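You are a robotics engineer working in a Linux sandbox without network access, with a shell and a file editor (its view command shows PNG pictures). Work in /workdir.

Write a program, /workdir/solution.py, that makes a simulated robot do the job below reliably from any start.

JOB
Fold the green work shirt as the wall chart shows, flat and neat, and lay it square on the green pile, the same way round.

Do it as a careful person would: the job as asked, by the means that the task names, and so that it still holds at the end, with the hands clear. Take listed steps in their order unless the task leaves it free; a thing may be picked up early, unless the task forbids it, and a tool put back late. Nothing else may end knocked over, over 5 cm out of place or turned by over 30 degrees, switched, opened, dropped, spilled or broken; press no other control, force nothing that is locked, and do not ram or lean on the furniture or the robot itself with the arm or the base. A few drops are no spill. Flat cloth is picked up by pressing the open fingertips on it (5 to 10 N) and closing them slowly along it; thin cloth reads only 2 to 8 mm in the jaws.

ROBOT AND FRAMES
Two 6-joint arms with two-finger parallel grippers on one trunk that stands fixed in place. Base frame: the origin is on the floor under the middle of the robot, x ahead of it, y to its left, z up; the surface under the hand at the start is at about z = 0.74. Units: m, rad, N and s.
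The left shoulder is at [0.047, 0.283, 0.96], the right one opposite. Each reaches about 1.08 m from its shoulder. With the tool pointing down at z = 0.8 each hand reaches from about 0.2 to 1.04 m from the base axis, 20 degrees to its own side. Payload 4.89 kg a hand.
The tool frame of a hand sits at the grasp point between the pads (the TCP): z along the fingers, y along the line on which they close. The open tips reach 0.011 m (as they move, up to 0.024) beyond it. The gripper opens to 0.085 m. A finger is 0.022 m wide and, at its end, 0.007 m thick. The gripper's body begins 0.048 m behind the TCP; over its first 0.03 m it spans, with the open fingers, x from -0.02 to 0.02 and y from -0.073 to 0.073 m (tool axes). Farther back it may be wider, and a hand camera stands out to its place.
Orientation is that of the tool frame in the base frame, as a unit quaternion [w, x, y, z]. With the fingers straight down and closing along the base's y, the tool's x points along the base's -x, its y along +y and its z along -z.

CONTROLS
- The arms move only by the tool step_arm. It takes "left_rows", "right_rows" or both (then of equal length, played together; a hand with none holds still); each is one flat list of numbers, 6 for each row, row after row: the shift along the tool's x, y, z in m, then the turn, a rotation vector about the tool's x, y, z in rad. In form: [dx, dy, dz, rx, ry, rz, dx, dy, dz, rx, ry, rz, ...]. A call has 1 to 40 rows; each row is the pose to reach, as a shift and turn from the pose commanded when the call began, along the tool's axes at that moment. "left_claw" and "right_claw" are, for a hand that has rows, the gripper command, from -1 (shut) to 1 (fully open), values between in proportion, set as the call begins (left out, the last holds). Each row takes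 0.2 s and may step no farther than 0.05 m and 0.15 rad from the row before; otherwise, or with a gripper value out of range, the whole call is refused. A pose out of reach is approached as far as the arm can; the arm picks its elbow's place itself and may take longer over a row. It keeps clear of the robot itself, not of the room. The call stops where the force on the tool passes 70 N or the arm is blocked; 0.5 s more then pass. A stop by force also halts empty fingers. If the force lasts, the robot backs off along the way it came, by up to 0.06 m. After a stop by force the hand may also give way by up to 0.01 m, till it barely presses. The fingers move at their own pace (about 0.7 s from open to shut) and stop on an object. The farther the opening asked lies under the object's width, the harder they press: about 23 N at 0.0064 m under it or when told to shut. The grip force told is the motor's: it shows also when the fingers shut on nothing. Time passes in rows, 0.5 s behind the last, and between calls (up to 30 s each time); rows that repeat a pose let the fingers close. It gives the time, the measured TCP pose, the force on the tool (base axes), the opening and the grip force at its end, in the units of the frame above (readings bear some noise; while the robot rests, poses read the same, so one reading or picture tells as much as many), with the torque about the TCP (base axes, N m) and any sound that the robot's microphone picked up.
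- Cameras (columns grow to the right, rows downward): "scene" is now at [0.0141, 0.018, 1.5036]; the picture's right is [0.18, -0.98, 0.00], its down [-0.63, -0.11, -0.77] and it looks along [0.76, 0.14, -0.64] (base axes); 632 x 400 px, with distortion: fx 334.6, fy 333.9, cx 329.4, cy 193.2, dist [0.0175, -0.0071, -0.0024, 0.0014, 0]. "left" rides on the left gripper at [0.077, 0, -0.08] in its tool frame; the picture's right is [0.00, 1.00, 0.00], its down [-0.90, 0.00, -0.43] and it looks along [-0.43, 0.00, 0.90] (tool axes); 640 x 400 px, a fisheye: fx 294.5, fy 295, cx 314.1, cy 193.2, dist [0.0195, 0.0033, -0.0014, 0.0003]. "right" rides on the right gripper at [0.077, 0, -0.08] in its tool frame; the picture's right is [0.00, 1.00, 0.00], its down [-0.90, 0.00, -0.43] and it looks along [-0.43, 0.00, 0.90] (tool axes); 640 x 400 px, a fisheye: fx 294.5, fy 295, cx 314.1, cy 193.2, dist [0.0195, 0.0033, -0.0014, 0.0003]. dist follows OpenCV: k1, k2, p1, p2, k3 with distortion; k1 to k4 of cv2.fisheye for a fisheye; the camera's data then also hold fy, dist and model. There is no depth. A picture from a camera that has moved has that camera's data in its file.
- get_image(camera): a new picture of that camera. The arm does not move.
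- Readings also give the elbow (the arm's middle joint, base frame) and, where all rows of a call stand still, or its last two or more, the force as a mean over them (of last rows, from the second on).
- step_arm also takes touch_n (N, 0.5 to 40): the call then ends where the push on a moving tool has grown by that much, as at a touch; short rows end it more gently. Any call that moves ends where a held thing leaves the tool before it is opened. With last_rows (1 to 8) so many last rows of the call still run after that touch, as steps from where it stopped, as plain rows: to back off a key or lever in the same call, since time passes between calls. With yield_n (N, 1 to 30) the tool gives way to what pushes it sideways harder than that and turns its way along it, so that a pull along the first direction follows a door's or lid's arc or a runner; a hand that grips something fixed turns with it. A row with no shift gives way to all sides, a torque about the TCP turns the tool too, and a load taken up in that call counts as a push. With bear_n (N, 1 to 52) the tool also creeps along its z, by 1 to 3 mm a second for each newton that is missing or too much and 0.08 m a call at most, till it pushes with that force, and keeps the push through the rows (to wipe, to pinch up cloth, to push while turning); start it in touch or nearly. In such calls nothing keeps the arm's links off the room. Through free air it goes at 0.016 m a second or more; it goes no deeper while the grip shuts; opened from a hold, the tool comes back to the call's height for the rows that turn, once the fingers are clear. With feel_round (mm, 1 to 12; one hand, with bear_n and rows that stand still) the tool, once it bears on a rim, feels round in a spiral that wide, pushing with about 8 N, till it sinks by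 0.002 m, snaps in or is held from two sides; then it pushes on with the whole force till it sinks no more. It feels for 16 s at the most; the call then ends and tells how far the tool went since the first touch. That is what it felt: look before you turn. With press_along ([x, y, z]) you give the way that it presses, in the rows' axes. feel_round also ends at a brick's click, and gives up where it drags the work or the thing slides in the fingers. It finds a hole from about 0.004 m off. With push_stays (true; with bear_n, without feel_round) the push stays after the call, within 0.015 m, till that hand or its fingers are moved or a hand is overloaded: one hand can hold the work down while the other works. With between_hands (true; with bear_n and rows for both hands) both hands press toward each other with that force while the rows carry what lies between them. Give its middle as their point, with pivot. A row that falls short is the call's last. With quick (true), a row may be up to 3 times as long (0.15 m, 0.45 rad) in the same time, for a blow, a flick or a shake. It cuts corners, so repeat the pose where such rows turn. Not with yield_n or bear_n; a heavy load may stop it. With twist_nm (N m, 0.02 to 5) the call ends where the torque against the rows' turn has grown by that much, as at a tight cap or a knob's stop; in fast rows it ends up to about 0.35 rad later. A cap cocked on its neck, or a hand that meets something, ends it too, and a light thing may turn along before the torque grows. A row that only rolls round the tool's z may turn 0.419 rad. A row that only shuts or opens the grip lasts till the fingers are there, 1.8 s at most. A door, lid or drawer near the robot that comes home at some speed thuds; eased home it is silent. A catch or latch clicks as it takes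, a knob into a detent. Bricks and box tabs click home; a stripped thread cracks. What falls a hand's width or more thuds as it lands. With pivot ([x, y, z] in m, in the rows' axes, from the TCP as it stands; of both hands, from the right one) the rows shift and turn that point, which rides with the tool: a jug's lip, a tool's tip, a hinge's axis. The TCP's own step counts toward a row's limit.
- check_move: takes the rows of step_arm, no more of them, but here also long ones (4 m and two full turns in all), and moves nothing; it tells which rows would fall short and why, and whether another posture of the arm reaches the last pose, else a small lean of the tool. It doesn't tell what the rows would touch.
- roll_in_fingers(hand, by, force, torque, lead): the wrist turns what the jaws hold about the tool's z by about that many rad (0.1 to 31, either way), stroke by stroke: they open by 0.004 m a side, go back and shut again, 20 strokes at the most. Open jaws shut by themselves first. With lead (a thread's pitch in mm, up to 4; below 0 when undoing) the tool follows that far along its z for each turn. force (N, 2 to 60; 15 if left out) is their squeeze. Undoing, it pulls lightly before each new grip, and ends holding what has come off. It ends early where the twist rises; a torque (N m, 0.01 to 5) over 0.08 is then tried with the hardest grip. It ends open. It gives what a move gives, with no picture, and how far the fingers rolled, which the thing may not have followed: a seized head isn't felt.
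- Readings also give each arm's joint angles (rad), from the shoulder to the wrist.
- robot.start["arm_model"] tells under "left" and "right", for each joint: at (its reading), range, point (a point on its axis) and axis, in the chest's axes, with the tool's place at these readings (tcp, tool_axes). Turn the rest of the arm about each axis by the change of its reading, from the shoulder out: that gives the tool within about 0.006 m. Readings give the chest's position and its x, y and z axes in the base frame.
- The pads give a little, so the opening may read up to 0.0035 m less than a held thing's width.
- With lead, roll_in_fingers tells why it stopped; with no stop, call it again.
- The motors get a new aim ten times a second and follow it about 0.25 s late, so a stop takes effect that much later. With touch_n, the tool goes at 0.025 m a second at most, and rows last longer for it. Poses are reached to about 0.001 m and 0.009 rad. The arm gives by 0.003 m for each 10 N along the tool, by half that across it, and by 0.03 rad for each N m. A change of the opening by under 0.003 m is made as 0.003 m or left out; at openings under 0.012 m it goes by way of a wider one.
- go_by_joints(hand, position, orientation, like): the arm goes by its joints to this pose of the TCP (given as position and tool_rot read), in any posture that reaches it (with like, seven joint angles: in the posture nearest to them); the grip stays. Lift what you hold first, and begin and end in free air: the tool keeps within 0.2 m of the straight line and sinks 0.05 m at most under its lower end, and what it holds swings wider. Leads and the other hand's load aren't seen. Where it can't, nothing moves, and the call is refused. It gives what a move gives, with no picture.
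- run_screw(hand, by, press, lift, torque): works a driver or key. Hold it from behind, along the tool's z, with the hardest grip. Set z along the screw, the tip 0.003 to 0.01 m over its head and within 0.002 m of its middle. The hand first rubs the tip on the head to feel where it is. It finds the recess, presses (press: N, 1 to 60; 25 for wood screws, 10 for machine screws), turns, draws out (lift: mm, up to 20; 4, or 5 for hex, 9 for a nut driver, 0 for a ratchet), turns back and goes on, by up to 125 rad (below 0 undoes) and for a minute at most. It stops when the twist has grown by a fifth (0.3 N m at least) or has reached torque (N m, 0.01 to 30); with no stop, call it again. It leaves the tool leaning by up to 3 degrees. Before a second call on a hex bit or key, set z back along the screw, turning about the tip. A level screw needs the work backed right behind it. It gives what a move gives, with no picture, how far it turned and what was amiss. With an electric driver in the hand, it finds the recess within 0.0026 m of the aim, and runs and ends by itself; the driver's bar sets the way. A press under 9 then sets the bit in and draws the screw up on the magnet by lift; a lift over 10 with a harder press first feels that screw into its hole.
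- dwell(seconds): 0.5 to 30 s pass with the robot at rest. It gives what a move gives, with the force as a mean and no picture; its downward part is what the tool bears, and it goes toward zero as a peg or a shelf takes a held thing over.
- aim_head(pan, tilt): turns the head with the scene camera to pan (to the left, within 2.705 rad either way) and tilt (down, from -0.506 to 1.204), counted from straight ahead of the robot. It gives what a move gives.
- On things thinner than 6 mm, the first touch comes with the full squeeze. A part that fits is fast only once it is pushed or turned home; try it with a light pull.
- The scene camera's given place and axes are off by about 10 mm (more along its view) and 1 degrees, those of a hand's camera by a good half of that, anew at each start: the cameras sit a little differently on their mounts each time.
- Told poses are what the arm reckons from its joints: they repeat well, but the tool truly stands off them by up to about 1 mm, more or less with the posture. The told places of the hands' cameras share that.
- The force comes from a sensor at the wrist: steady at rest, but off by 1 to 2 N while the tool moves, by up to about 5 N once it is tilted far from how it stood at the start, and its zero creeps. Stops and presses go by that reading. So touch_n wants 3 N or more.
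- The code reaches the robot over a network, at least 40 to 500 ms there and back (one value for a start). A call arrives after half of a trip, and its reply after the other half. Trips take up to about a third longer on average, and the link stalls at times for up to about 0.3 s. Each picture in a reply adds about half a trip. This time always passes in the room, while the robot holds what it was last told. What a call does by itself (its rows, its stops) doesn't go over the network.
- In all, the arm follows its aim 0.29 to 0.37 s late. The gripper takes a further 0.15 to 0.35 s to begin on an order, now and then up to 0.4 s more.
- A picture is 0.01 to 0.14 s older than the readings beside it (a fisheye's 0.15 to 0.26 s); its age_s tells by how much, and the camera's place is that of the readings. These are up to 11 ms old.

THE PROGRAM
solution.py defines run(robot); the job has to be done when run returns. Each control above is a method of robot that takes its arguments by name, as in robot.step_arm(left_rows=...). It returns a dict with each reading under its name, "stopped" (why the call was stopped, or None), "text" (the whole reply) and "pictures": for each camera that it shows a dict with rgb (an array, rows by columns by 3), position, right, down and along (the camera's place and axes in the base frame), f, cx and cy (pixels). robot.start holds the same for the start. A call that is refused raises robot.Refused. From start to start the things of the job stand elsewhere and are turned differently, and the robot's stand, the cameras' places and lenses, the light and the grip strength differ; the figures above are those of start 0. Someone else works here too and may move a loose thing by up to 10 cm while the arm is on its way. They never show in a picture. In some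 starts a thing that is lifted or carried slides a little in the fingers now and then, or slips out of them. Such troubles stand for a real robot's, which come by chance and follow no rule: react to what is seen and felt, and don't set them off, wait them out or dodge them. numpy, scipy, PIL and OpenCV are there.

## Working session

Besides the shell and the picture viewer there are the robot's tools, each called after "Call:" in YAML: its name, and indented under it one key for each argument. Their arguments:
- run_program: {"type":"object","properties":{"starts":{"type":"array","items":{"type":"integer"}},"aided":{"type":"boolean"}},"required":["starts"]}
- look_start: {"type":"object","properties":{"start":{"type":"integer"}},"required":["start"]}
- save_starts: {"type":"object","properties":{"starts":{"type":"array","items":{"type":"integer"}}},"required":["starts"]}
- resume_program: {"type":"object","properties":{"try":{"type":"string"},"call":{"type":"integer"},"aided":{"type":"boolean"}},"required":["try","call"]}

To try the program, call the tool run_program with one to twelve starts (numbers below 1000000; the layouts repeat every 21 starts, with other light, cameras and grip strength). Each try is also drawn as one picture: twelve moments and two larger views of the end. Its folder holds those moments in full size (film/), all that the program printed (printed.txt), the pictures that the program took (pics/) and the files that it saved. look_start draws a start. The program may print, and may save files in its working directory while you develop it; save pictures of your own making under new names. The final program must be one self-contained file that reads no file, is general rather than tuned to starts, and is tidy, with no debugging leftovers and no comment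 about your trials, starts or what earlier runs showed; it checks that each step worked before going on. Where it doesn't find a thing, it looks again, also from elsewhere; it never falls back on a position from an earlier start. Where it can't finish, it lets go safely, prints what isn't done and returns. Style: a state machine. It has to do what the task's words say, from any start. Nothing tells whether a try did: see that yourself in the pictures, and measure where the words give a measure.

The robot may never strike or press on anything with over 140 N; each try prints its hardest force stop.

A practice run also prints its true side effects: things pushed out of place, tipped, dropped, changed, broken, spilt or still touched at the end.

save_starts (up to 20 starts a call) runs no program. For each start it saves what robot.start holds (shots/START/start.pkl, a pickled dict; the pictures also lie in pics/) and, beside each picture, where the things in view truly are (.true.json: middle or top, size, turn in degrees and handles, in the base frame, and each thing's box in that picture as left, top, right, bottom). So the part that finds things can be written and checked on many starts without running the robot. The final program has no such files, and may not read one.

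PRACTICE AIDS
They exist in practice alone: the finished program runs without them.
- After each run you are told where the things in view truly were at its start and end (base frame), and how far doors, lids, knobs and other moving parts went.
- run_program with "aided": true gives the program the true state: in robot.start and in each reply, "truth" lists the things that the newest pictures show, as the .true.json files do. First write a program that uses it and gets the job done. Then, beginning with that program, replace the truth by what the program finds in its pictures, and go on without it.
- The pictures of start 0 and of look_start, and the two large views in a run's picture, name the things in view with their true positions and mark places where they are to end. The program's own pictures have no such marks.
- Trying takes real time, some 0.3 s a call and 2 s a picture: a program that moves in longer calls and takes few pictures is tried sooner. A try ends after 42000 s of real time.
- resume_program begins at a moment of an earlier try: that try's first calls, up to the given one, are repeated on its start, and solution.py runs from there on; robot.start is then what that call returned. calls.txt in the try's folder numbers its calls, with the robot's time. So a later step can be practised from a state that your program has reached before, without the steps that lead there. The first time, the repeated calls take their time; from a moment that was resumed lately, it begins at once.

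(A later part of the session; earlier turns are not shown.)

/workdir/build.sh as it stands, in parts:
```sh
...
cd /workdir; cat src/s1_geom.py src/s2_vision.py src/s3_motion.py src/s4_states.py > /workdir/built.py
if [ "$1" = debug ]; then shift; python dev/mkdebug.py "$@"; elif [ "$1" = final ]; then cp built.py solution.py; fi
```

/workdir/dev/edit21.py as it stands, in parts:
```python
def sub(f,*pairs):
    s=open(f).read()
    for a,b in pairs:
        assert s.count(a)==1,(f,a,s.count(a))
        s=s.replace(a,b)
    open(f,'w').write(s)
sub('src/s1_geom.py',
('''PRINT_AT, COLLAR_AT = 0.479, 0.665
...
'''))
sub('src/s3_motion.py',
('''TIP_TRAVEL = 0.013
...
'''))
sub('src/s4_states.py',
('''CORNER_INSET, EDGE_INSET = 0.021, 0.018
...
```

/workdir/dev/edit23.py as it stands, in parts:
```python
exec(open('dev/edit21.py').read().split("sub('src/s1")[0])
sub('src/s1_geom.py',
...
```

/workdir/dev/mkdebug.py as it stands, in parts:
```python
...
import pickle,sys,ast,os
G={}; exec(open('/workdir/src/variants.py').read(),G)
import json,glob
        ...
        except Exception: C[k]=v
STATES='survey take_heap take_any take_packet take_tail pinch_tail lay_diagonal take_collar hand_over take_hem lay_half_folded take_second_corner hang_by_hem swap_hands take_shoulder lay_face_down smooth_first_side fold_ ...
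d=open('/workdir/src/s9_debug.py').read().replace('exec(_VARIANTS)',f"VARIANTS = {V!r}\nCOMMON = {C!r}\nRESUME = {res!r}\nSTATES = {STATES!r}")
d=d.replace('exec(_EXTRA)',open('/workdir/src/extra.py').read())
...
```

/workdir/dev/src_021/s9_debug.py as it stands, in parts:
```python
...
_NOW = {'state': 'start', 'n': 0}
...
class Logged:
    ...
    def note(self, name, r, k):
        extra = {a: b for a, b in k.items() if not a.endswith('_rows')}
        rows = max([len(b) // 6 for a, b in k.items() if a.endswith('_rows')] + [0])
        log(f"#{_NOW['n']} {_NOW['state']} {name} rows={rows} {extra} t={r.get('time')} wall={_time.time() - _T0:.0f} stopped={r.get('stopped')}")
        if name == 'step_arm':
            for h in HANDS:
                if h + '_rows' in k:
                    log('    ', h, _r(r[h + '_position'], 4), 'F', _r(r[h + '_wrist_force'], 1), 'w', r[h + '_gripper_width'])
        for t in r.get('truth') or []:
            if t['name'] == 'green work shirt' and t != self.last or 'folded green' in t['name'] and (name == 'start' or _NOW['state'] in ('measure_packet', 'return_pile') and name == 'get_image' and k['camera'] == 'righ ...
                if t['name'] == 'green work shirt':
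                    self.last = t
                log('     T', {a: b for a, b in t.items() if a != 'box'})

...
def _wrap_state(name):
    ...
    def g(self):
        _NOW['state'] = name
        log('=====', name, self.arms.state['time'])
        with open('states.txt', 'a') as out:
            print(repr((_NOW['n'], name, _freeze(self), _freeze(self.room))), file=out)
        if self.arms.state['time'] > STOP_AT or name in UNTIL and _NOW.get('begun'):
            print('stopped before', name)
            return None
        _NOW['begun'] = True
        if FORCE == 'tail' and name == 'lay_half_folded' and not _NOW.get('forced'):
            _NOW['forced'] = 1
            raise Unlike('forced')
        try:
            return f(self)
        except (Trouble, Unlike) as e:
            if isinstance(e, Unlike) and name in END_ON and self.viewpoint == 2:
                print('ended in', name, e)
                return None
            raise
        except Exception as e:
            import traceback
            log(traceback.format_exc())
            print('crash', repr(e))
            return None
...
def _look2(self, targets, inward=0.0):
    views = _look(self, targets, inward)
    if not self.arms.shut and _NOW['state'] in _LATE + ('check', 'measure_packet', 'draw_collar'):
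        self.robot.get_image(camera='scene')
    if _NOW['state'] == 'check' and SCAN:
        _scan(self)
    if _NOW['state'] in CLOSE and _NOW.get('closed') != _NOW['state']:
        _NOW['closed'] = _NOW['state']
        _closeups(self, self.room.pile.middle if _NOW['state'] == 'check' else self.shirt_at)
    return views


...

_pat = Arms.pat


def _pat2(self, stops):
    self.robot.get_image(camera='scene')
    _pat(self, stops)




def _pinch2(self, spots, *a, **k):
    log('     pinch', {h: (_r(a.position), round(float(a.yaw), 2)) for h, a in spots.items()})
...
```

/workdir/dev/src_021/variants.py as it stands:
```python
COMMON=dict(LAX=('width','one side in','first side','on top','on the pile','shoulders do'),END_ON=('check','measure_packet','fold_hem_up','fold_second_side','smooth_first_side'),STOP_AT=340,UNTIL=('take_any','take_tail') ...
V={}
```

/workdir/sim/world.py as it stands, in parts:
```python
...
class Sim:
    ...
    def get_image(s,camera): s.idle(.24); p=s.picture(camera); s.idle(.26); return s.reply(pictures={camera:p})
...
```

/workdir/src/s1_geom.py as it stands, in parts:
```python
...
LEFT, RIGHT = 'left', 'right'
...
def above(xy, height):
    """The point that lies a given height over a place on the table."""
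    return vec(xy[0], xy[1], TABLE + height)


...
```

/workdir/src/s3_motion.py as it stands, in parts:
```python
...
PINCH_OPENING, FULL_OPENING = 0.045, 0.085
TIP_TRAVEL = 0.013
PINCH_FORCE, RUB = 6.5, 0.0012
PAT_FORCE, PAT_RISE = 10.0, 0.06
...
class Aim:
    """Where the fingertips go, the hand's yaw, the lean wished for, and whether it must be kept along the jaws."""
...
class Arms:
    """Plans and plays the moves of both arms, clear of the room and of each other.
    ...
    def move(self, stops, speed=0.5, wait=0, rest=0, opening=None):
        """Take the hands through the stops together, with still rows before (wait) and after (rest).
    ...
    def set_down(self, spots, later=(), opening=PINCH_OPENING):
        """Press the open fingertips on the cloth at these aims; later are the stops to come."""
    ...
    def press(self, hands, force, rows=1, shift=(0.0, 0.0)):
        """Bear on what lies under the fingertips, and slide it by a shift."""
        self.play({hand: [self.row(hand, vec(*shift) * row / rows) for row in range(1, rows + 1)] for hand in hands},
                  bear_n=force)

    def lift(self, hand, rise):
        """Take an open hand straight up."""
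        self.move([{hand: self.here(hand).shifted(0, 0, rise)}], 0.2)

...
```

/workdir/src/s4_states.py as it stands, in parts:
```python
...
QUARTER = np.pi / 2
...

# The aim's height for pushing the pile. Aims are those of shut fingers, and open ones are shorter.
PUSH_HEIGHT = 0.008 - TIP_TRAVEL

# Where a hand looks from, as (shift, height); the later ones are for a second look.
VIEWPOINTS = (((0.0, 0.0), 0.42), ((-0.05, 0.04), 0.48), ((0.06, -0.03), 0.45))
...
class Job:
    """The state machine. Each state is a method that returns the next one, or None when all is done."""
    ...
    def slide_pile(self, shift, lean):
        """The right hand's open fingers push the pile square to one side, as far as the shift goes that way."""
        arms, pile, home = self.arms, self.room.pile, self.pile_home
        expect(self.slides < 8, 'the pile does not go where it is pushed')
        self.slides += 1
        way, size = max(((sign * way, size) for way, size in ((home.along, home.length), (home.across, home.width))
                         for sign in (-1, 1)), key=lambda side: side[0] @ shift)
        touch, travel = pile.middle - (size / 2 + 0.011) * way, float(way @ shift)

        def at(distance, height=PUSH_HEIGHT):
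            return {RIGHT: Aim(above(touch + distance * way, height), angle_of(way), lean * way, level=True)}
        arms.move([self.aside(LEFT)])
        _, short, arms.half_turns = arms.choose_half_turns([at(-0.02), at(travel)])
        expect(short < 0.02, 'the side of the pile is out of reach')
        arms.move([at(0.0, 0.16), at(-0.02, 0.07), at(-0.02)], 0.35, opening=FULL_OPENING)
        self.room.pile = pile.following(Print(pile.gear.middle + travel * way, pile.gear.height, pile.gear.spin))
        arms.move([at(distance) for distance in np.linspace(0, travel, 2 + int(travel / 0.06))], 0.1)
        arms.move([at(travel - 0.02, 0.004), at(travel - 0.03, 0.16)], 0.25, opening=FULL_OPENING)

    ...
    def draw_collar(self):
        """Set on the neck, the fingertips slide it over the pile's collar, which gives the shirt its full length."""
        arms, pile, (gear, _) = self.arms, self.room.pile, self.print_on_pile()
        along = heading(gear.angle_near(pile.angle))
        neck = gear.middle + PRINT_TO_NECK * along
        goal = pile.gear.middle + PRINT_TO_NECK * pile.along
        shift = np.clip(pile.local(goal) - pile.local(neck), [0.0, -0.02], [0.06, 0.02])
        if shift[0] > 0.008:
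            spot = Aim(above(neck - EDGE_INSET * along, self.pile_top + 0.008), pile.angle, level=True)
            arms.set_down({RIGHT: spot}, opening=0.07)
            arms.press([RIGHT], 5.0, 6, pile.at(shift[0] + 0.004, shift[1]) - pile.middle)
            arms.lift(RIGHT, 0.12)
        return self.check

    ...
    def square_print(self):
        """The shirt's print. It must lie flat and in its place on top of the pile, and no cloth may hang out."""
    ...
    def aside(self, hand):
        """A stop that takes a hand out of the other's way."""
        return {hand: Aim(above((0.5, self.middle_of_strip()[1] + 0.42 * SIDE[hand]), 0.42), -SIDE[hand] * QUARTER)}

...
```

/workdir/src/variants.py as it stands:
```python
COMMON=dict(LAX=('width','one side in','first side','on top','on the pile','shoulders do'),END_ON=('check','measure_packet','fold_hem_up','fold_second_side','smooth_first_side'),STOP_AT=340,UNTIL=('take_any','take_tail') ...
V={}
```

```bash
cd /workdir; python - <<'EOF'
exec(open('dev/edit21.py').read().split("sub('src/s1")[0])
sub('src/s4_states.py',
('''
# The aim's height for pushing the pile. Aims are those of shut fingers, and open ones are shorter.
PUSH_HEIGHT = 0.008 - TIP_TRAVEL
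''',''),
('''        touch, travel = pile.middle - (size / 2 + 0.011) * way, float(way @ shift)

        def at(distance, height=PUSH_HEIGHT):
''','''        touch, travel = pile.middle - (size / 2 + FINGER_WIDTH / 2) * way, float(way @ shift)
        low = 0.011 - TIP_TRAVEL - lean * FINGER_WIDTH / 2

        def at(distance, height=low):
'''))
sub('src/s3_motion.py',('TIP_TRAVEL = 0.013\n','TIP_TRAVEL, FINGER_WIDTH = 0.013, 0.022\n'))
EOF
cd dev; time python endkin.py "[0,1,9,16]" 2>&1 | tail -70;  python endkin.py "[7]" "dict(verbose=('pat','last'))" | cut -c1-170 | head -100
```

```text
0 drag0.28 room0.05 fetch[0.02 0.22] gap0.05 patlean0.40 
   fetch way [0.1 1. ] from [ 0.66 -0.6 ] yaw 0.00 lean [-0.75, -0.48, -0.22, -0.08, 0.0] tip -0.0007
   back way [-0.1 -1. ] from [ 0.71 -0.03] yaw -3.14 lean [0.25, 0.25, 0.25, 0.25, 0.25] tip 0.0042 rows 327 turn apart 0.047 | hem:clear=-0.013 fetch:clear=-0.006
1 drag0.31 fetch[-0.2   0.27] fetch[-0.24  0.02] gap0.02 patlean0.10 
   fetch way [0.1 1. ] from [ 0.74 -0.93] yaw -3.14 lean [-0.3, -0.05, -0.0, -0.0, -0.0] tip 0.0062
   fetch way [-1.   0.1] from [ 0.98 -0.52] yaw -3.14 lean [-0.15, -0.0, -0.0, -0.0, -0.0] tip 0.0082
   back way [-0.1 -1. ] from [ 0.54 -0.31] yaw -3.14 lean [0.25, 0.25, 0.25, 0.25, 0.25] tip 0.0042
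   back way [ 1.  -0.1] from [ 0.3  -0.73] yaw 0.00 lean [0.15, 0.25, 0.25, 0.25, 0.25] tip 0.0042 rows 399 turn apart 0.025 |
9 drag0.31 fetch[-0.25  0.24] fetch[-0.23 -0.01] gap0.05 patlean0.35 
   fetch way [-0.1  1. ] from [ 0.78 -0.97] yaw -3.14 lean [-0.25, -0.05, -0.0, -0.0, -0.0] tip 0.0069
   fetch way [-1.  -0.1] from [ 0.97 -0.54] yaw -3.14 lean [-0.1, -0.02, -0.0, -0.0, -0.0] tip 0.0088
   back way [ 0.1 -1. ] from [ 0.52 -0.39] yaw 0.00 lean [0.25, 0.25, 0.25, 0.25, 0.25] tip 0.0042
   back way [1.  0.1] from [ 0.33 -0.82] yaw 0.00 lean [0.25, 0.25, 0.25, 0.25, 0.25] tip 0.0042 rows 397 turn apart 0.026 | turn:clear=-0.002
16 drag0.19 fetch[-0.02  0.12] gap0.05 patlean0.30 
   fetch way [-0.2  1. ] from [ 0.66 -0.7 ] yaw -3.14 lean [-0.45, -0.4, -0.3, -0.15, -0.05] tip 0.0040
   back way [ 0.2 -1. ] from [ 0.57 -0.24] yaw 0.00 lean [0.25, 0.25, 0.25, 0.25, 0.25] tip 0.0042 rows 291 turn apart 0.042 | fetch:clear=-0.004
pat {'left': ([0.46, -0.01, 1.16], np.float64(-0.26), [-0.03, -0.0]), 'right': ([0.5, -0.38, 1.16], np.float64(0.0), [-0.1, -0.07])} 0.241 (np.int64(12), np.int64(11))
pat {'left': ([0.47, 0.06, 1.16], np.float64(-0.52), [0.0, 0.0]), 'right': ([0.5, -0.38, 1.16], np.float64(0.0), [-0.1, -0.07])} 0.314 (np.int64(12), np.int64(11))
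pat {'left': ([0.48, 0.14, 1.16], np.float64(-0.79), [0.0, 0.0]), 'right': ([0.5, -0.38, 1.16], np.float64(0.0), [-0.1, -0.07])} 0.389 (np.int64(12), np.int64(11))
pat {'left': ([0.48, 0.21, 1.16], np.float64(-1.05), [0.0, 0.0]), 'right': ([0.5, -0.38, 1.16], np.float64(0.0), [-0.1, -0.07])} 0.422 (np.int64(1), np.int64(1))
pat {'left': ([0.49, 0.29, 1.16], np.float64(-1.31), [0.0, 0.0]), 'right': ([0.5, -0.38, 1.16], np.float64(0.0), [-0.1, -0.07])} 0.419 (np.int64(1), np.int64(1))
pat {'left': ([0.5, 0.36, 1.16], np.float64(-1.57), [0.0, 0.0]), 'right': ([0.5, -0.38, 1.16], np.float64(0.0), [-0.1, -0.07])} 0.42 (np.int64(1), np.int64(1))
pat {'left': ([0.5, 0.36, 1.16], np.float64(-1.57), [0.0, 0.0]), 'right': ([0.5, -0.37, 1.12], np.float64(-0.26), [-0.06, -0.05])} 0.42 (np.int64(1), np.int64(1))
pat {'left': ([0.5, 0.36, 1.16], np.float64(-1.57), [0.0, 0.0]), 'right': ([0.49, -0.35, 1.08], np.float64(-0.53), [-0.03, -0.02])} 0.419 (np.int64(1), np.int64(1))
pat {'left': ([0.5, 0.36, 1.16], np.float64(-1.57), [0.0, 0.0]), 'right': ([0.49, -0.33, 1.03], np.float64(-0.79), [0.0, 0.0])} 0.419 (np.int64(1), np.int64(1))
pat {'left': ([0.5, 0.36, 1.16], np.float64(-1.57), [0.0, 0.0]), 'right': ([0.48, -0.31, 0.99], np.float64(-1.06), [-0.0, -0.0])} 0.418 (np.int64(1), np.int64(1))
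pat {'left': ([0.5, 0.36, 1.16], np.float64(-1.57), [0.0, 0.0]), 'right': ([0.48, -0.29, 0.95], np.float64(-1.32), [-0.0, -0.0])} 0.418 (np.int64(1), np.int64(1))
pat {'left': ([0.5, 0.36, 1.16], np.float64(-1.57), [0.0, 0.0]), 'right': ([0.47, -0.27, 0.91], np.float64(-1.59), [-0.0, -0.0])} 0.419 (np.int64(1), np.int64(1))
pat {'left': ([0.5, 0.36, 1.16], np.float64(-1.57), [0.0, 0.0]), 'right': ([0.47, -0.27, 0.85], np.float64(-1.59), [-0.0, -0.0])} 0.419 (np.int64(1), np.int64(1))
pat {'left': ([0.5, 0.36, 1.16], np.float64(-1.57), [0.0, 0.0]), 'right': ([0.47, -0.27, 0.85], np.float64(-1.59), [-0.0, -0.0])} 0.419 (np.int64(1), np.int64(1))
pat {'left': ([0.5, 0.36, 1.16], np.float64(-1.57), [0.0, 0.0]), 'right': ([0.47, -0.27, 0.79], np.float64(-1.59), [-0.0, -0.0])} 0.419 (np.int64(1), np.int64(1))
pat {'left': ([0.5, 0.36, 1.16], np.float64(-1.57), [0.0, 0.0]), 'right': ([0.47, -0.27, 0.79], np.float64(-1.59), [-0.0, -0.0])} 0.419 (np.int64(1), np.int64(1))
pat {'left': ([0.5, 0.36, 1.16], np.float64(-1.57), [0.0, 0.0]), 'right': ([0.47, -0.27, 0.85], np.float64(-1.59), [-0.0, -0.0])} 0.419 (np.int64(1), np.int64(1))
pat {'left': ([0.5, 0.36, 1.16], np.float64(-1.57), [0.0, 0.0]), 'right': ([0.47, -0.27, 0.85], np.float64(-1.59), [-0.0, -0.0])} 0.419 (np.int64(1), np.int64(1))
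pat {'left': ([0.5, 0.36, 1.16], np.float64(-1.57), [0.0, 0.0]), 'right': ([0.44, -0.27, 0.85], np.float64(-1.59), [-0.0, -0.0])} 0.419 (np.int64(1), np.int64(1))
pat {'left': ([0.5, 0.36, 1.16], np.float64(-1.57), [0.0, 0.0]), 'right': ([0.41, -0.26, 0.85], np.float64(-1.59), [-0.0, -0.0])} 0.419 (np.int64(1), np.int64(1))
pat {'left': ([0.5, 0.36, 1.16], np.float64(-1.57), [0.0, 0.0]), 'right': ([0.41, -0.26, 0.85], np.float64(-1.59), [-0.0, -0.0])} 0.419 (np.int64(1), np.int64(1))
pat {'left': ([0.5, 0.36, 1.16], np.float64(-1.57), [0.0, 0.0]), 'right': ([0.41, -0.26, 0.79], np.float64(-1.59), [-0.0, -0.0])} 0.419 (np.int64(1), np.int64(1))
pat {'left': ([0.5, 0.36, 1.16], np.float64(-1.57), [0.0, 0.0]), 'right': ([0.41, -0.26, 0.79], np.float64(-1.59), [-0.0, -0.0])} 0.419 (np.int64(1), np.int64(1))
pat {'left': ([0.5, 0.36, 1.16], np.float64(-1.57), [0.0, 0.0]), 'right': ([0.41, -0.26, 0.85], np.float64(-1.59), [-0.0, -0.0])} 0.419 (np.int64(1), np.int64(1))
pat {'left': ([0.5, 0.36, 1.16], np.float64(-1.57), [0.0, 0.0]), 'right': ([0.41, -0.26, 0.85], np.float64(-1.59), [-0.0, -0.0])} 0.419 (np.int64(1), np.int64(1))
pat {'left': ([0.5, 0.36, 1.16], np.float64(-1.57), [0.0, 0.0]), 'right': ([0.38, -0.29, 0.85], np.float64(-1.59), [-0.0, -0.0])} 0.418 (np.int64(1), np.int64(1))
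pat {'left': ([0.5, 0.36, 1.16], np.float64(-1.57), [0.0, 0.0]), 'right': ([0.38, -0.29, 0.85], np.float64(-1.59), [-0.0, -0.0])} 0.418 (np.int64(1), np.int64(1))
pat {'left': ([0.5, 0.36, 1.16], np.float64(-1.57), [0.0, 0.0]), 'right': ([0.38, -0.29, 0.79], np.float64(-1.59), [-0.0, -0.0])} 0.418 (np.int64(1), np.int64(1))
pat {'left': ([0.5, 0.36, 1.16], np.float64(-1.57), [0.0, 0.0]), 'right': ([0.38, -0.29, 0.79], np.float64(-1.59), [-0.0, -0.0])} 0.418 (np.int64(1), np.int64(1))
pat {'left': ([0.5, 0.36, 1.16], np.float64(-1.57), [0.0, 0.0]), 'right': ([0.38, -0.29, 0.85], np.float64(-1.59), [-0.0, -0.0])} 0.418 (np.int64(1), np.int64(1))
pat {'left': ([0.5, 0.36, 1.16], np.float64(-1.57), [0.0, 0.0]), 'right': ([0.38, -0.29, 0.85], np.float64(-1.59), [-0.0, -0.0])} 0.418 (np.int64(1), np.int64(1))
pat {'left': ([0.5, 0.36, 1.16], np.float64(-1.57), [0.0, 0.0]), 'right': ([0.44, -0.29, 0.85], np.float64(-1.59), [-0.0, -0.0])} 0.418 (np.int64(1), np.int64(1))
pat {'left': ([0.5, 0.36, 1.16], np.float64(-1.57), [0.0, 0.0]), 'right': ([0.49, -0.29, 0.85], np.float64(-1.59), [-0.0, -0.0])} 0.418 (np.int64(1), np.int64(1))
pat {'left': ([0.5, 0.36, 1.16], np.float64(-1.57), [0.0, 0.0]), 'right': ([0.54, -0.29, 0.85], np.float64(-1.59), [-0.0, -0.0])} 0.418 (np.int64(1), np.int64(1))
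pat {'left': ([0.5, 0.36, 1.16], np.float64(-1.57), [0.0, 0.0]), 'right': ([0.54, -0.29, 0.85], np.float64(-1.59), [-0.0, -0.0])} 0.418 (np.int64(1), np.int64(1))
pat {'left': ([0.5, 0.36, 1.16], np.float64(-1.57), [0.0, 0.0]), 'right': ([0.54, -0.29, 0.79], np.float64(-1.59), [-0.0, -0.0])} 0.418 (np.int64(1), np.int64(1))
pat {'left': ([0.5, 0.36, 1.16], np.float64(-1.57), [0.0, 0.0]), 'right': ([0.54, -0.29, 0.79], np.float64(-1.59), [-0.0, -0.0])} 0.418 (np.int64(1), np.int64(1))
pat {'left': ([0.5, 0.36, 1.16], np.float64(-1.57), [0.0, 0.0]), 'right': ([0.54, -0.29, 0.85], np.float64(-1.59), [-0.0, -0.0])} 0.418 (np.int64(1), np.int64(1))
pat {'left': ([0.5, 0.36, 1.16], np.float64(-1.57), [0.0, 0.0]), 'right': ([0.54, -0.29, 0.85], np.float64(-1.59), [-0.0, -0.0])} 0.418 (np.int64(1), np.int64(1))
pat {'left': ([0.5, 0.36, 1.16], np.float64(-1.57), [0.0, 0.0]), 'right': ([0.59, -0.29, 0.85], np.float64(-1.59), [-0.0, -0.0])} 0.418 (np.int64(1), np.int64(1))
pat {'left': ([0.5, 0.36, 1.16], np.float64(-1.57), [0.0, 0.0]), 'right': ([0.59, -0.29, 0.85], np.float64(-1.59), [-0.0, -0.0])} 0.418 (np.int64(1), np.int64(1))
pat {'left': ([0.5, 0.36, 1.16], np.float64(-1.57), [0.0, 0.0]), 'right': ([0.59, -0.29, 0.79], np.float64(-1.59), [-0.0, -0.0])} 0.418 (np.int64(1), np.int64(1))
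pat {'left': ([0.5, 0.36, 1.16], np.float64(-1.57), [0.0, 0.0]), 'right': ([0.59, -0.29, 0.79], np.float64(-1.59), [-0.0, -0.0])} 0.418 (np.int64(1), np.int64(1))
pat {'left': ([0.5, 0.36, 1.16], np.float64(-1.57), [0.0, 0.0]), 'right': ([0.59, -0.29, 0.85], np.float64(-1.59), [-0.0, -0.0])} 0.418 (np.int64(1), np.int64(1))
pat {'left': ([0.5, 0.36, 1.16], np.float64(-1.57), [0.0, 0.0]), 'right': ([0.59, -0.29, 0.85], np.float64(-1.59), [-0.0, -0.0])} 0.418 (np.int64(1), np.int64(1))
pat {'left': ([0.5, 0.36, 1.16], np.float64(-1.57), [0.0, 0.0]), 'right': ([0.56, -0.34, 0.85], np.float64(-1.59), [-0.02, -0.06])} 0.419 (np.int64(1), np.int64(1))
pat {'left': ([0.5, 0.36, 1.16], np.float64(-1.57), [0.0, 0.0]), 'right': ([0.53, -0.39, 0.85], np.float64(-1.59), [-0.04, -0.11])} 0.42 (np.int64(1), np.int64(1))
pat {'left': ([0.5, 0.36, 1.16], np.float64(-1.57), [0.0, 0.0]), 'right': ([0.5, -0.44, 0.85], np.float64(-1.59), [-0.02, -0.28])} 0.42 (np.int64(1), np.int64(1))
pat {'left': ([0.5, 0.36, 1.16], np.float64(-1.57), [0.0, 0.0]), 'right': ([0.47, -0.49, 0.85], np.float64(-1.59), [-0.01, -0.45])} 0.422 (np.int64(1), np.int64(1))
pat {'left': ([0.5, 0.36, 1.16], np.float64(-1.57), [0.0, 0.0]), 'right': ([0.47, -0.49, 0.85], np.float64(-1.59), [-0.01, -0.45])} 0.422 (np.int64(1), np.int64(1))
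pat {'left': ([0.5, 0.36, 1.16], np.float64(-1.57), [0.0, 0.0]), 'right': ([0.47, -0.49, 0.79], np.float64(-1.59), [-0.01, -0.45])} 0.422 (np.int64(1), np.int64(1))
pat {'left': ([0.5, 0.36, 1.16], np.float64(-1.57), [0.0, 0.0]), 'right': ([0.47, -0.49, 0.79], np.float64(-1.59), [-0.01, -0.45])} 0.422 (np.int64(1), np.int64(1))
pat {'left': ([0.5, 0.36, 1.16], np.float64(-1.57), [0.0, 0.0]), 'right': ([0.47, -0.49, 0.85], np.float64(-1.59), [-0.01, -0.45])} 0.422 (np.int64(1), np.int64(1))
pat {'left': ([0.5, 0.36, 1.16], np.float64(-1.57), [0.0, 0.0]), 'right': ([0.47, -0.49, 0.85], np.float64(-1.59), [-0.01, -0.45])} 0.422 (np.int64(1), np.int64(1))
pat {'left': ([0.5, 0.36, 1.16], np.float64(-1.57), [0.0, 0.0]), 'right': ([0.44, -0.5, 0.85], np.float64(-1.59), [-0.01, -0.42])} 0.423 (np.int64(1), np.int64(1))
pat {'left': ([0.5, 0.36, 1.16], np.float64(-1.57), [0.0, 0.0]), 'right': ([0.41, -0.5, 0.85], np.float64(-1.59), [-0.01, -0.4])} 0.426 (np.int64(1), np.int64(1))
pat {'left': ([0.5, 0.36, 1.16], np.float64(-1.57), [0.0, 0.0]), 'right': ([0.41, -0.5, 0.85], np.float64(-1.59), [-0.01, -0.4])} 0.426 (np.int64(1), np.int64(1))
pat {'left': ([0.5, 0.36, 1.16], np.float64(-1.57), [0.0, 0.0]), 'right': ([0.41, -0.5, 0.79], np.float64(-1.59), [-0.01, -0.4])} 0.426 (np.int64(1), np.int64(1))
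pat {'left': ([0.5, 0.36, 1.16], np.float64(-1.57), [0.0, 0.0]), 'right': ([0.41, -0.5, 0.79], np.float64(-1.59), [-0.01, -0.4])} 0.426 (np.int64(1), np.int64(1))
pat {'left': ([0.5, 0.36, 1.16], np.float64(-1.57), [0.0, 0.0]), 'right': ([0.41, -0.5, 0.85], np.float64(-1.59), [-0.01, -0.4])} 0.426 (np.int64(1), np.int64(1))
pat {'left': ([0.5, 0.36, 1.16], np.float64(-1.57), [0.0, 0.0]), 'right': ([0.41, -0.5, 0.85], np.float64(-1.59), [-0.01, -0.4])} 0.426 (np.int64(1), np.int64(1))
pat {'left': ([0.5, 0.36, 1.16], np.float64(-1.57), [0.0, 0.0]), 'right': ([0.38, -0.47, 0.85], np.float64(-1.59), [-0.01, -0.3])} 0.412 (np.int64(4), np.int64(4))
pat {'left': ([0.5, 0.36, 1.16], np.float64(-1.57), [0.0, 0.0]), 'right': ([0.38, -0.47, 0.85], np.float64(-1.59), [-0.01, -0.3])} 0.412 (np.int64(4), np.int64(4))
pat {'left': ([0.5, 0.36, 1.16], np.float64(-1.57), [0.0, 0.0]), 'right': ([0.38, -0.47, 0.79], np.float64(-1.59), [-0.01, -0.3])} 0.427 (np.int64(1), np.int64(1))
pat {'left': ([0.5, 0.36, 1.16], np.float64(-1.57), [0.0, 0.0]), 'right': ([0.38, -0.47, 0.79], np.float64(-1.59), [-0.01, -0.3])} 0.427 (np.int64(1), np.int64(1))
pat {'left': ([0.5, 0.36, 1.16], np.float64(-1.57), [0.0, 0.0]), 'right': ([0.38, -0.47, 0.85], np.float64(-1.59), [-0.01, -0.3])} 0.412 (np.int64(4), np.int64(4))
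pat {'left': ([0.5, 0.36, 1.16], np.float64(-1.57), [0.0, 0.0]), 'right': ([0.38, -0.47, 0.85], np.float64(-1.59), [-0.01, -0.3])} 0.412 (np.int64(4), np.int64(4))
pat {'left': ([0.5, 0.36, 1.16], np.float64(-1.57), [0.0, 0.0]), 'right': ([0.43, -0.47, 0.85], np.float64(-1.59), [-0.01, -0.33])} 0.423 (np.int64(1), np.int64(1))
pat {'left': ([0.5, 0.36, 1.16], np.float64(-1.57), [0.0, 0.0]), 'right': ([0.48, -0.47, 0.85], np.float64(-1.59), [-0.01, -0.37])} 0.421 (np.int64(1), np.int64(1))
pat {'left': ([0.5, 0.36, 1.16], np.float64(-1.57), [0.0, 0.0]), 'right': ([0.54, -0.47, 0.85], np.float64(-1.59), [-0.01, -0.4])} 0.42 (np.int64(1), np.int64(1))
pat {'left': ([0.5, 0.36, 1.16], np.float64(-1.57), [0.0, 0.0]), 'right': ([0.54, -0.47, 0.85], np.float64(-1.59), [-0.01, -0.4])} 0.42 (np.int64(1), np.int64(1))
pat {'left': ([0.5, 0.36, 1.16], np.float64(-1.57), [0.0, 0.0]), 'right': ([0.54, -0.47, 0.79], np.float64(-1.59), [-0.01, -0.4])} 0.42 (np.int64(1), np.int64(1))
pat {'left': ([0.5, 0.36, 1.16], np.float64(-1.57), [0.0, 0.0]), 'right': ([0.54, -0.47, 0.79], np.float64(-1.59), [-0.01, -0.4])} 0.42 (np.int64(1), np.int64(1))
pat {'left': ([0.5, 0.36, 1.16], np.float64(-1.57), [0.0, 0.0]), 'right': ([0.54, -0.47, 0.85], np.float64(-1.59), [-0.01, -0.4])} 0.42 (np.int64(1), np.int64(1))
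pat {'left': ([0.5, 0.36, 1.16], np.float64(-1.57), [0.0, 0.0]), 'right': ([0.54, -0.47, 0.85], np.float64(-1.59), [-0.01, -0.4])} 0.42 (np.int64(1), np.int64(1))
pat {'left': ([0.5, 0.36, 1.16], np.float64(-1.57), [0.0, 0.0]), 'right': ([0.59, -0.49, 0.85], np.float64(-1.59), [-0.01, -0.45])} 0.42 (np.int64(1), np.int64(1))
pat {'left': ([0.5, 0.36, 1.16], np.float64(-1.57), [0.0, 0.0]), 'right': ([0.59, -0.49, 0.85], np.float64(-1.59), [-0.01, -0.45])} 0.42 (np.int64(1), np.int64(1))
pat {'left': ([0.5, 0.36, 1.16], np.float64(-1.57), [0.0, 0.0]), 'right': ([0.59, -0.49, 0.79], np.float64(-1.59), [-0.01, -0.45])} 0.42 (np.int64(1), np.int64(1))
pat {'left': ([0.5, 0.36, 1.16], np.float64(-1.57), [0.0, 0.0]), 'right': ([0.59, -0.49, 0.79], np.float64(-1.59), [-0.01, -0.45])} 0.42 (np.int64(1), np.int64(1))
pat {'left': ([0.5, 0.36, 1.16], np.float64(-1.57), [0.0, 0.0]), 'right': ([0.59, -0.49, 0.83], np.float64(-1.59), [-0.01, -0.45])} 0.42 (np.int64(1), np.int64(1))
pat {'left': ([0.5, 0.36, 1.16], np.float64(-1.57), [0.0, 0.0]), 'right': ([0.59, -0.49, 0.87], np.float64(-1.59), [-0.01, -0.45])} 0.42 (np.int64(1), np.int64(1))
pat {'left': ([0.5, 0.36, 1.16], np.float64(-1.57), [0.0, 0.0]), 'right': ([0.59, -0.49, 0.91], np.float64(-1.59), [-0.01, -0.45])} 0.42 (np.int64(1), np.int64(1))
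last {'left': ([0.49, 0.29, 1.16], np.float64(-1.31), [-0.01, -0.0]), 'right': ([0.58, -0.47, 0.95], np.float64(-1.32), [-0.04, -0.4])} 0.418 (np.int64(1), np.int64(1))
last {'left': ([0.48, 0.21, 1.16], np.float64(-1.05), [-0.02, -0.0]), 'right': ([0.56, -0.45, 0.99], np.float64(-1.06), [-0.06, -0.35])} 0.421 (np.int64(1), np.int64(1))
last {'left': ([0.48, 0.14, 1.16], np.float64(-0.79), [-0.03, -0.0]), 'right': ([0.55, -0.43, 1.03], np.float64(-0.79), [-0.11, -0.27])} 0.388 (np.int64(17), np.int64(11)
last {'left': ([0.47, 0.06, 1.16], np.float64(-0.52), [-0.04, -0.0]), 'right': ([0.53, -0.42, 1.08], np.float64(-0.53), [-0.15, -0.19])} 0.318 (np.int64(13), np.int64(11)
last {'left': ([0.46, -0.01, 1.16], np.float64(-0.26), [-0.05, -0.0]), 'right': ([0.52, -0.4, 1.12], np.float64(-0.26), [-0.12, -0.13])} 0.241 (np.int64(13), np.int64(11)
last {'left': ([0.45, -0.08, 1.16], np.float64(0.0), [-0.06, -0.0]), 'right': ([0.5, -0.38, 1.16], np.float64(0.0), [-0.1, -0.07])} 0.168 (np.int64(12), np.int64(11))
7 drag0.10 gap0.03 patlean0.45 
    rows 219 turn apart 0.033 | hem:stretch=0.807
real	0m8.157s
user	0m8.240s
sys	0m0.065s
```

```bash
cd /workdir/dev; python hm.py 021_start92,021_start94,021_start95,021_start96,021_start85,021_start97 "dict(cols=4,z=1.6)" 2>&1 | tail; python f3.py 021_start92 | cut -c1-250
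```

```text
021_start92 [121, 123, 125] top 0.035 mean z 0.012 pct 5/50/95/99 [0.014 0.022 0.028 0.032] conf 0.62
021_start94 [109, 111, 113] top 0.036 mean z 0.013 pct 5/50/95/99 [0.008 0.024 0.035 0.038] conf 0.53
021_start95 [130, 132, 134] top 0.033 mean z 0.012 pct 5/50/95/99 [0.01  0.022 0.03  0.036] conf 0.45
021_start96 [117, 119, 121] top 0.035 mean z 0.012 pct 5/50/95/99 [0.013 0.02  0.028 0.03 ] conf 0.53
021_start85 [126, 128, 130] top 0.041 mean z 0.012 pct 5/50/95/99 [0.013 0.018 0.028 0.033] conf 0.54
021_start97 [104, 106, 108] top 0.041 mean z 0.013 pct 5/50/95/99 [0.005 0.018 0.03  0.033] conf 0.54
021_start92
   90 turn_o fold [-0.208 -0.203] sh [0.033 0.056] neck [-0.057  0.245] z-0.029 hem [-0.151  0.066] mid -0.072 top 0.001  l [-0.174  0.26 ] z-0.007 F[ 0.4  2.  11.8] w0.0088 r [0.05  0.272] z-0.007 F[-2.2  0.2  9.1] w0.0079
   91 turn_o fold [-0.224 -0.213] sh [0.067 0.048] neck [-0.071  0.508] z0.345 hem [-0.164  0.059] mid -0.080 top 0.377  l [-0.191  0.524] z0.368 F[ 1.6 -0.2 -1. ] w0.0077 r [0.032 0.531] z0.369 F[-1.9  0.1 -0.7] w0.0079
   92 turn_o fold [-0.091 -0.071] sh [-0.264 -0.233] neck [-0.176  0.179] z0.345 hem [-0.195 -0.076] mid -0.168 top 0.378  l [-0.221  0.284] z0.370 F[ 0.4  0.2 -0.2] w0.0077 r [-0.1    0.111] z0.370 F[-0.4  0.4 -0.3] w0.0077
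   93 turn_o fold [-0.26  -0.205] sh [-0.226 -0.259] neck [-0.277 -0.004] z0.322 hem [-0.244 -0.246] mid -0.242 top 0.349  l [-0.25   0.113] z0.342 F[-0.2 -1.4 -1. ] w0.0077 r [-0.256 -0.112] z0.342 F[-0.   1.7 -1. ] w0.0077
   94 turn_o fold [-0.056 -0.188] sh [-0.201 -0.044] neck [-0.085 -0.003] z0.199 hem [-0.051 -0.057] mid -0.096 top 0.224  l [-0.056  0.114] z0.217 F[-0.  -1.5 -0.1] w0.0077 r [-0.065 -0.113] z0.217 F[-0.4  2.3 -0.5] w0.0077
   95 turn_o fold [-0.172 -0.175] sh [0.092 0.111] neck [ 0.075 -0.002] z0.055 hem [0.114 0.064] mid -0.023 top 0.064  l [0.102 0.121] z0.054 F[-0.1 -1.6 -0.6] w0.0077 r [ 0.101 -0.113] z0.050 F[ 0.1  2.6 -0.9] w0.0077
   96 draw_c fold [-0.172 -0.176] sh [0.136 0.144] neck [ 0.152 -0.015] z0.002 hem [0.128 0.06 ] mid -0.021 top 0.036  l [0.147 0.186] z0.178 F[ 0.5  0.  -0.2] w0.0455 r [ 0.152 -0.135] z0.179 F[-0.3  0.2 -0.3] w0.0455
   101 smooth fold [-0.172 -0.176] sh [0.136 0.144] neck [ 0.152 -0.015] z0.002 hem [0.128 0.06 ] mid -0.022 top 0.036  r [-0.03  0.  ] z0.040 F[-0.3  0.3 -0.3] w0.0455
   102 smooth fold [-0.172 -0.176] sh [0.136 0.144] neck [ 0.152 -0.015] z0.002 hem [0.128 0.06 ] mid -0.022 top 0.036  r [-0.03  0.  ] z0.037 F[-0.   0.3  0.6] w0.0455
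   103 smooth fold [-0.172 -0.176] sh [0.136 0.144] neck [ 0.152 -0.015] z0.002 hem [0.128 0.06 ] mid -0.022 top 0.036  r [-0.086  0.   ] z0.040 F[0.1 0.3 0.1] w0.0455
   104 smooth fold [-0.172 -0.176] sh [0.136 0.144] neck [ 0.152 -0.015] z0.002 hem [0.128 0.06 ] mid -0.022 top 0.037  r [-0.085  0.001] z0.037 F[0.2 0.3 0.7] w0.0455
   105 smooth fold [-0.172 -0.176] sh [0.136 0.144] neck [ 0.152 -0.015] z0.002 hem [0.128 0.06 ] mid -0.022 top 0.036  r [-0.131 -0.   ] z0.040 F[0.1 0.3 0.3] w0.0455
   106 smooth fold [-0.172 -0.176] sh [0.136 0.144] neck [ 0.152 -0.015] z0.002 hem [0.128 0.06 ] mid -0.022 top 0.037  r [-0.13 -0.  ] z0.036 F[-0.   0.1  0.6] w0.0455
   107 smooth fold [-0.171 -0.173] sh [0.136 0.144] neck [ 0.152 -0.015] z0.002 hem [0.128 0.06 ] mid -0.021 top 0.036  l [-0.03   0.109] z0.037 F[ 0.4 -0.4  0.2] w0.0455 r [-0.03 -0.11] z0.038 F[-0.1 -0.2  0.6] w0.0455
   108 smooth fold [-0.171 -0.172] sh [0.135 0.144] neck [ 0.152 -0.015] z0.002 hem [0.128 0.06 ] mid -0.021 top 0.036  l [-0.03  0.11] z0.034 F[ 0.2 -0.2  2.6] w0.0455 r [-0.03 -0.11] z0.034 F[ 0.1 -0.2  1.5] w0.0455
   109 smooth fold [-0.171 -0.174] sh [0.135 0.143] neck [ 0.152 -0.015] z0.002 hem [0.128 0.06 ] mid -0.022 top 0.035  l [-0.095  0.119] z0.037 F[0.5 0.  0.2] w0.0451 r [-0.095 -0.118] z0.037 F[-0.3  0.5  0.9] w0.0455
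   110 smooth fold [-0.171 -0.173] sh [0.135 0.143] neck [ 0.151 -0.015] z0.002 hem [0.128 0.06 ] mid -0.022 top 0.035  l [-0.095  0.119] z0.034 F[ 0.3 -0.5  2.4] w0.0455 r [-0.095 -0.118] z0.035 F[-0.6  0.1  2. ] w0.0455
   111 smooth fold [-0.173 -0.176] sh [0.136 0.144] neck [ 0.152 -0.015] z0.002 hem [0.128 0.06 ] mid -0.022 top 0.035  l [-0.12   0.091] z0.036 F[0.3 0.3 0.3] w0.0455 r [-0.12  -0.094] z0.036 F[-0.3 -0.3  1. ] w0.0455
   112 smooth fold [-0.173 -0.177] sh [0.135 0.144] neck [ 0.152 -0.015] z0.002 hem [0.128 0.06 ] mid -0.022 top 0.036  l [-0.12   0.092] z0.033 F[-0.2  0.2  2.4] w0.0455 r [-0.12  -0.093] z0.034 F[-0.1 -0.6  2.5] w0.0455
   113 smooth fold [-0.175 -0.178] sh [0.135 0.144] neck [ 0.152 -0.015] z0.002 hem [0.128 0.06 ] mid -0.022 top 0.035  l [-0.126  0.117] z0.036 F[ 0.9 -0.   0.6] w0.0455 r [-0.125 -0.117] z0.037 F[0.1 0.  1.1] w0.0455
   114 smooth fold [-0.175 -0.178] sh [0.135 0.143] neck [ 0.151 -0.015] z0.002 hem [0.128 0.06 ] mid -0.022 top 0.036  l [-0.126  0.117] z0.033 F[ 0.8 -0.3  2.6] w0.0455 r [-0.126 -0.117] z0.034 F[0. 0. 2.] w0.0455
```

View /workdir/pics/a.png

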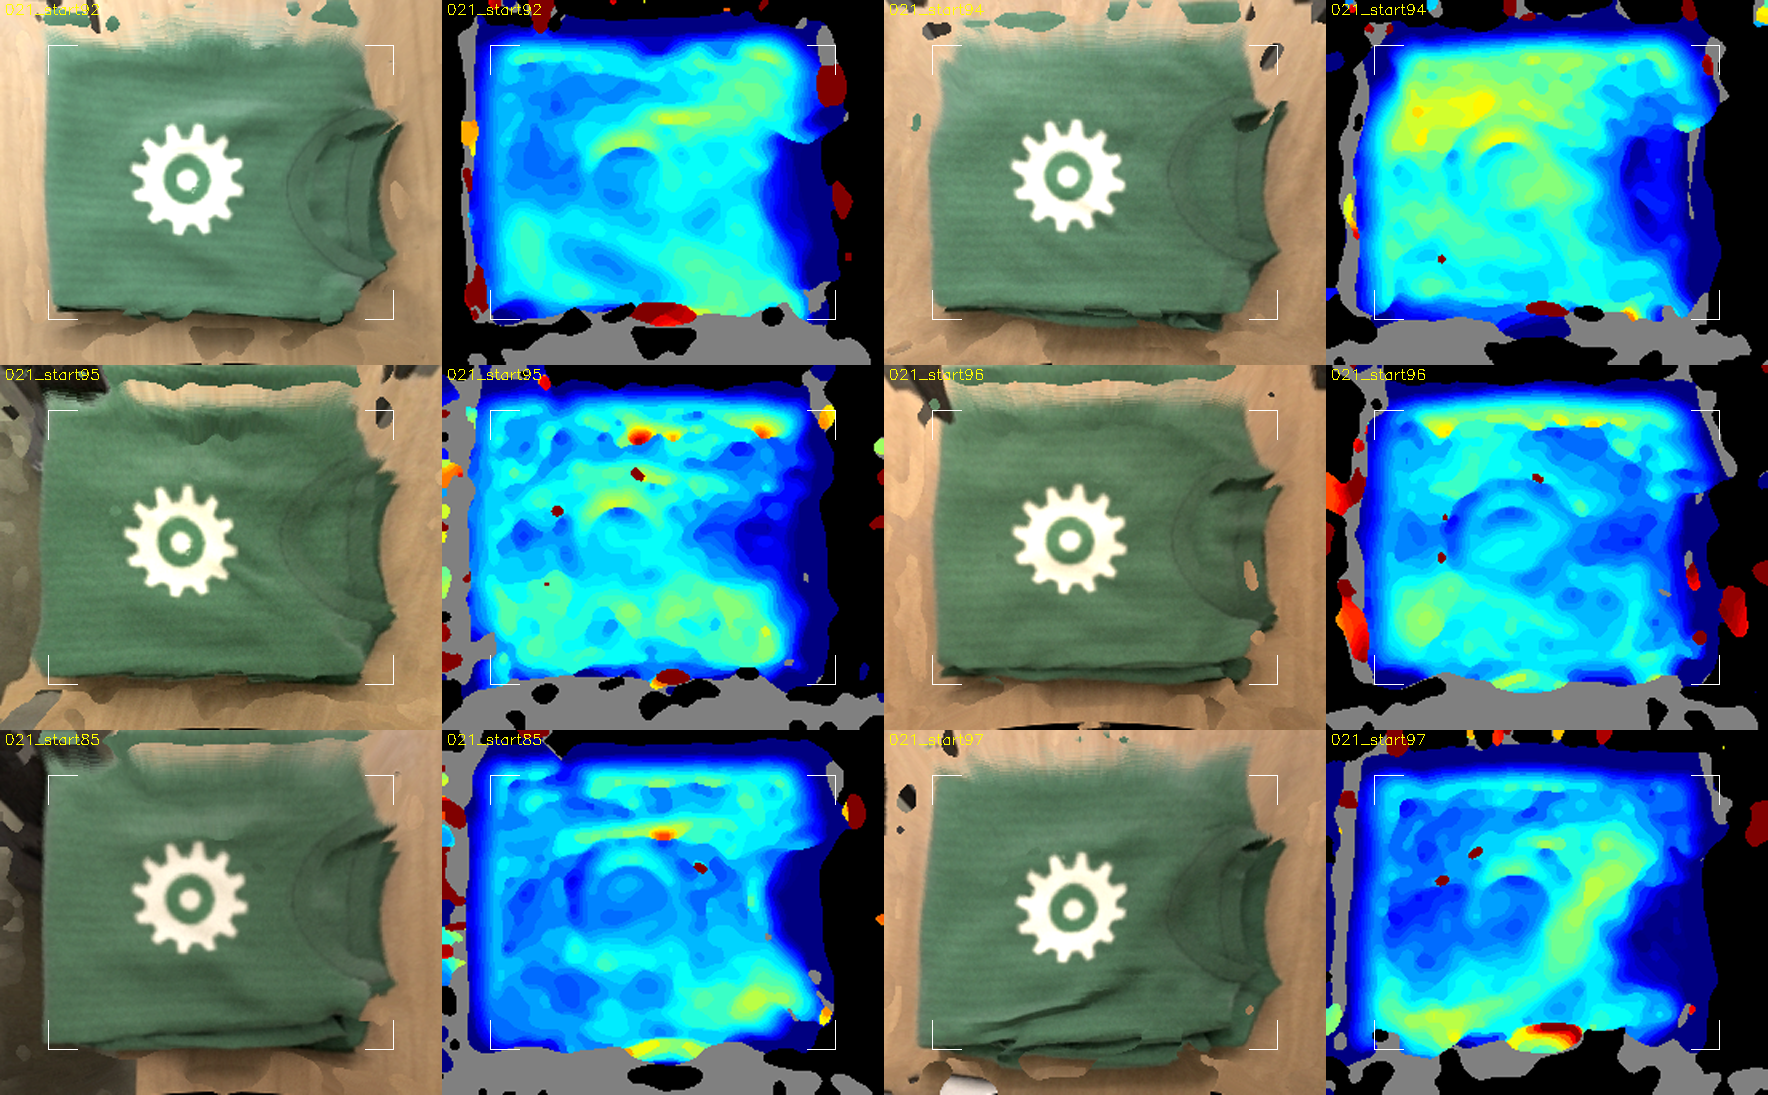

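```bash
cd /workdir; cat > src/extra.py <<'EOF'
_look_over = Job.look_over


def look_over(self):
    _look_over(self)
    return self.x_shoulders


def x_shoulders(self):
    arms, pile = self.arms, self.room.pile
    arms.move([self.aside(LEFT)])
    for side in (1, -1):
        arms.set_down({RIGHT: Aim(above(pile.at(0.09, side * 0.1), self.pile_top + 0.012), pile.angle + QUARTER, level=True)})
        arms.press([RIGHT], 4.0, 4, 0.016 * pile.along)
        arms.lift(RIGHT, 0.12)
    return self.x_last


def x_last(self):
    self.square_print()


Job.look_over, Job.x_shoulders, Job.x_last = look_over, x_shoulders, x_last
EOF
python - <<'EOF'
exec(open('dev/edit21.py').read().split("sub('src/s1")[0])
sub('dev/mkdebug.py',('smooth_chest check return_pile','smooth_chest check look_over return_pile'))
sub('src/s9_debug.py',
("_NOW['state'] in ('measure_packet', 'return_pile') and","_NOW['state'] in ('measure_packet', 'return_pile', 'check', 'look_over', 'x_last') and"),
("_LATE + ('check', 'measure_packet', 'draw_collar')","_LATE + ('check', 'measure_packet', 'draw_collar', 'look_over', 'x_last')"),
("if _NOW['state'] == 'check' and SCAN:","if _NOW['state'] in ('look_over', 'x_last') and SCAN:"),
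("""_pat = Arms.pat


def _pat2(self, stops):
    self.robot.get_image(camera='scene')
    _pat(self, stops)




""",""),
("""        except Exception as e:
            import""","""        except Exception as e:
            import"""))
sub('src/variants.py',("END_ON=('check',","END_ON=('check','look_over','x_last',"),("STOP_AT=340","STOP_AT=400"))
sub('src/s4_states.py',("""            arms.lift(RIGHT, 0.12)
        return self.check""","""            arms.lift(RIGHT, 0.12)
        return self.check"""))
EOF
./build.sh debug; cat sim/go.py | head -60; cat sim/four.sh
```

```text
starts []
"""go.py starts [key=value ...]: run the sources in my simulator. begin=/until= state names, every= film period, view="""
import sys,time,subprocess,traceback,io,contextlib,copy
from world import *
STATES='survey take_heap take_any take_packet take_tail pinch_tail lay_diagonal take_collar hand_over take_hem lay_half_folded take_second_corner hang_by_hem swap_hands take_shoulder lay_face_down smooth_first_side fold_second_side fold_hem_up measure_packet make_room fetch_pile turn_over smooth_chest check return_pile clear_up'.split()
TAB=(-.222,.016)
class Until(BaseException): pass
def freeze(o,G):
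    if type(o).__name__ in G and isinstance(G[type(o).__name__],type) and type(o).__module__=='builtins' or type(o).__name__ in('Box','Print','Room','Arms','Eyes','View','Job','Hold','Aim'):
        return ('__obj__',type(o).__name__,{k:freeze(v,G) for k,v in o.__dict__.items() if k not in('robot','room','shape') and not callable(v)})
    if type(o) is dict: return {k:freeze(v,G) for k,v in o.items()}
    return o
def thaw(o,G):
    if isinstance(o,tuple) and len(o)==3 and isinstance(o[0],str) and o[0]=='__obj__':
        x=G[o[1]].__new__(G[o[1]]); x.__dict__.update({k:thaw(v,G) for k,v in o[2].items()}); return x
    if type(o) is dict: return {k:thaw(v,G) for k,v in o.items()}
    return o
def folds(s):
    c=s.c; x=c.x[:,:2]; uv=c.uv; out=[]
    a,b=c.at(0,.36),c.at(0,.62); up=unit(x[b]-x[a]); ac=left_of(up)
    for y in(.03,.2,.36,.5,.6):
        k=np.where(abs(uv[:,1]-y)<.012)[0]; r=x[k]@ac; out.append('%.0f..%.0f(%.0f)'%(uv[k[r.argmin()],0]*1000,uv[k[r.argmax()],0]*1000,np.ptp(r)*1000))
    t=x@up; return ' '.join(out)+' len %.0f top %.0f'%(np.ptp(t)*1000,(c.x[:,2].max()-.74)*1000)
def trial(n,cheat=True,slips=(),seed=None,par={},over={},verbose=True,film=True,mut=.5,begin=None,until=None,every=0,view='top',zoom=1.6,tag='',skip=0,lax=True,debug=False):
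    G={}; exec(compile(''.join(open('/workdir/src/'+f).read() for f in('s1_geom.py','s2_vision.py','s3_motion.py','s4_states.py')),'/workdir/built.py','exec'),G); G.update(over)
    if debug:
        os.chdir('/tmp'); G={}; exec(compile(open('/workdir/solution.py').read(),'/workdir/solution.py','exec'),G); lax=False
    if lax:
        def expect(c,m):
            if not c:
                print('       UNLIKE',m)
                if not any(k in m for k in('width','one side in','first side','shoulders do')): raise G['Unlike'](m)
        G['expect']=expect
    out='/tmp/sim%d%s'%(n,tag); os.makedirs(out,exist_ok=True); s=Sim(n,out=out,seed=seed,par=par,mut=mut); J=G['Job']; job=J(s); log=[]
    if begin:
        sd,jd,rd=pickle.load(open(f'{out}/{begin}.pkl','rb')); s.__dict__.update(sd); s.film=[]; s.warn=[]; job.__dict__.update(thaw(jd,G).__dict__); job.room=job.arms.room=thaw(rd,G); job.arms.robot=job.eyes.robot=s
        s.par.update(par); s.mut=mut; s.boxes()
    s.slips=list(slips); t00=s.t
    def centre(): x=s.c.x[:,:3]; return (x.max(0)+x.min(0))/2
    if every:
        tick=s.tick; nxt=[s.t+skip]
        def tk():
            tick()
            if s.t>=nxt[0] and s.quiet<5:
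                nxt[0]=s.t+every
                for v in view.split(','): s.snap(log[-1],v,at=centre(),zoom=zoom)
        s.tick=tk
    def wrapstate(name):
        f=getattr(J,name)
        def g(self,*a):
            if name not in log and name!=begin and name!='survey' and not debug:
                pickle.dump(({k:v for k,v in s.__dict__.items() if not callable(v) and k not in('film','ray','wood','start')},freeze(job,G),freeze(job.room,G)),open(f'{out}/{name}.pkl','wb'))
            if verbose: print('%6.1f %s'%(s.t,name),folds(s) if name in('smooth_first_side','fold_second_side','fold_hem_up','turn_over') else s.score() if name=='check' else '')
            if name==until and log: raise Until
            log.append(name)
            try: return f(self,*a)
            finally:
                if film and not every and name not in('survey','take_heap'): s.snap(name)
        g.__name__=name; setattr(J,name,g)
    for name in STATES:
        if hasattr(J,name): wrapstate(name)
#!/bin/bash
# four.sh "a,b" "c,d" args...
a=$1; b=$2; shift; shift
(python go.py $a "$@" > /tmp/o1 2>&1 & python go.py $b "$@" > /tmp/o2 2>&1; wait); cat /tmp/o1 /tmp/o2 | grep -v '^ *[0-9.]* [a-z_]* $\|^room\|0.52[0-9] {\|^Not done' | cut -c1-220
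```

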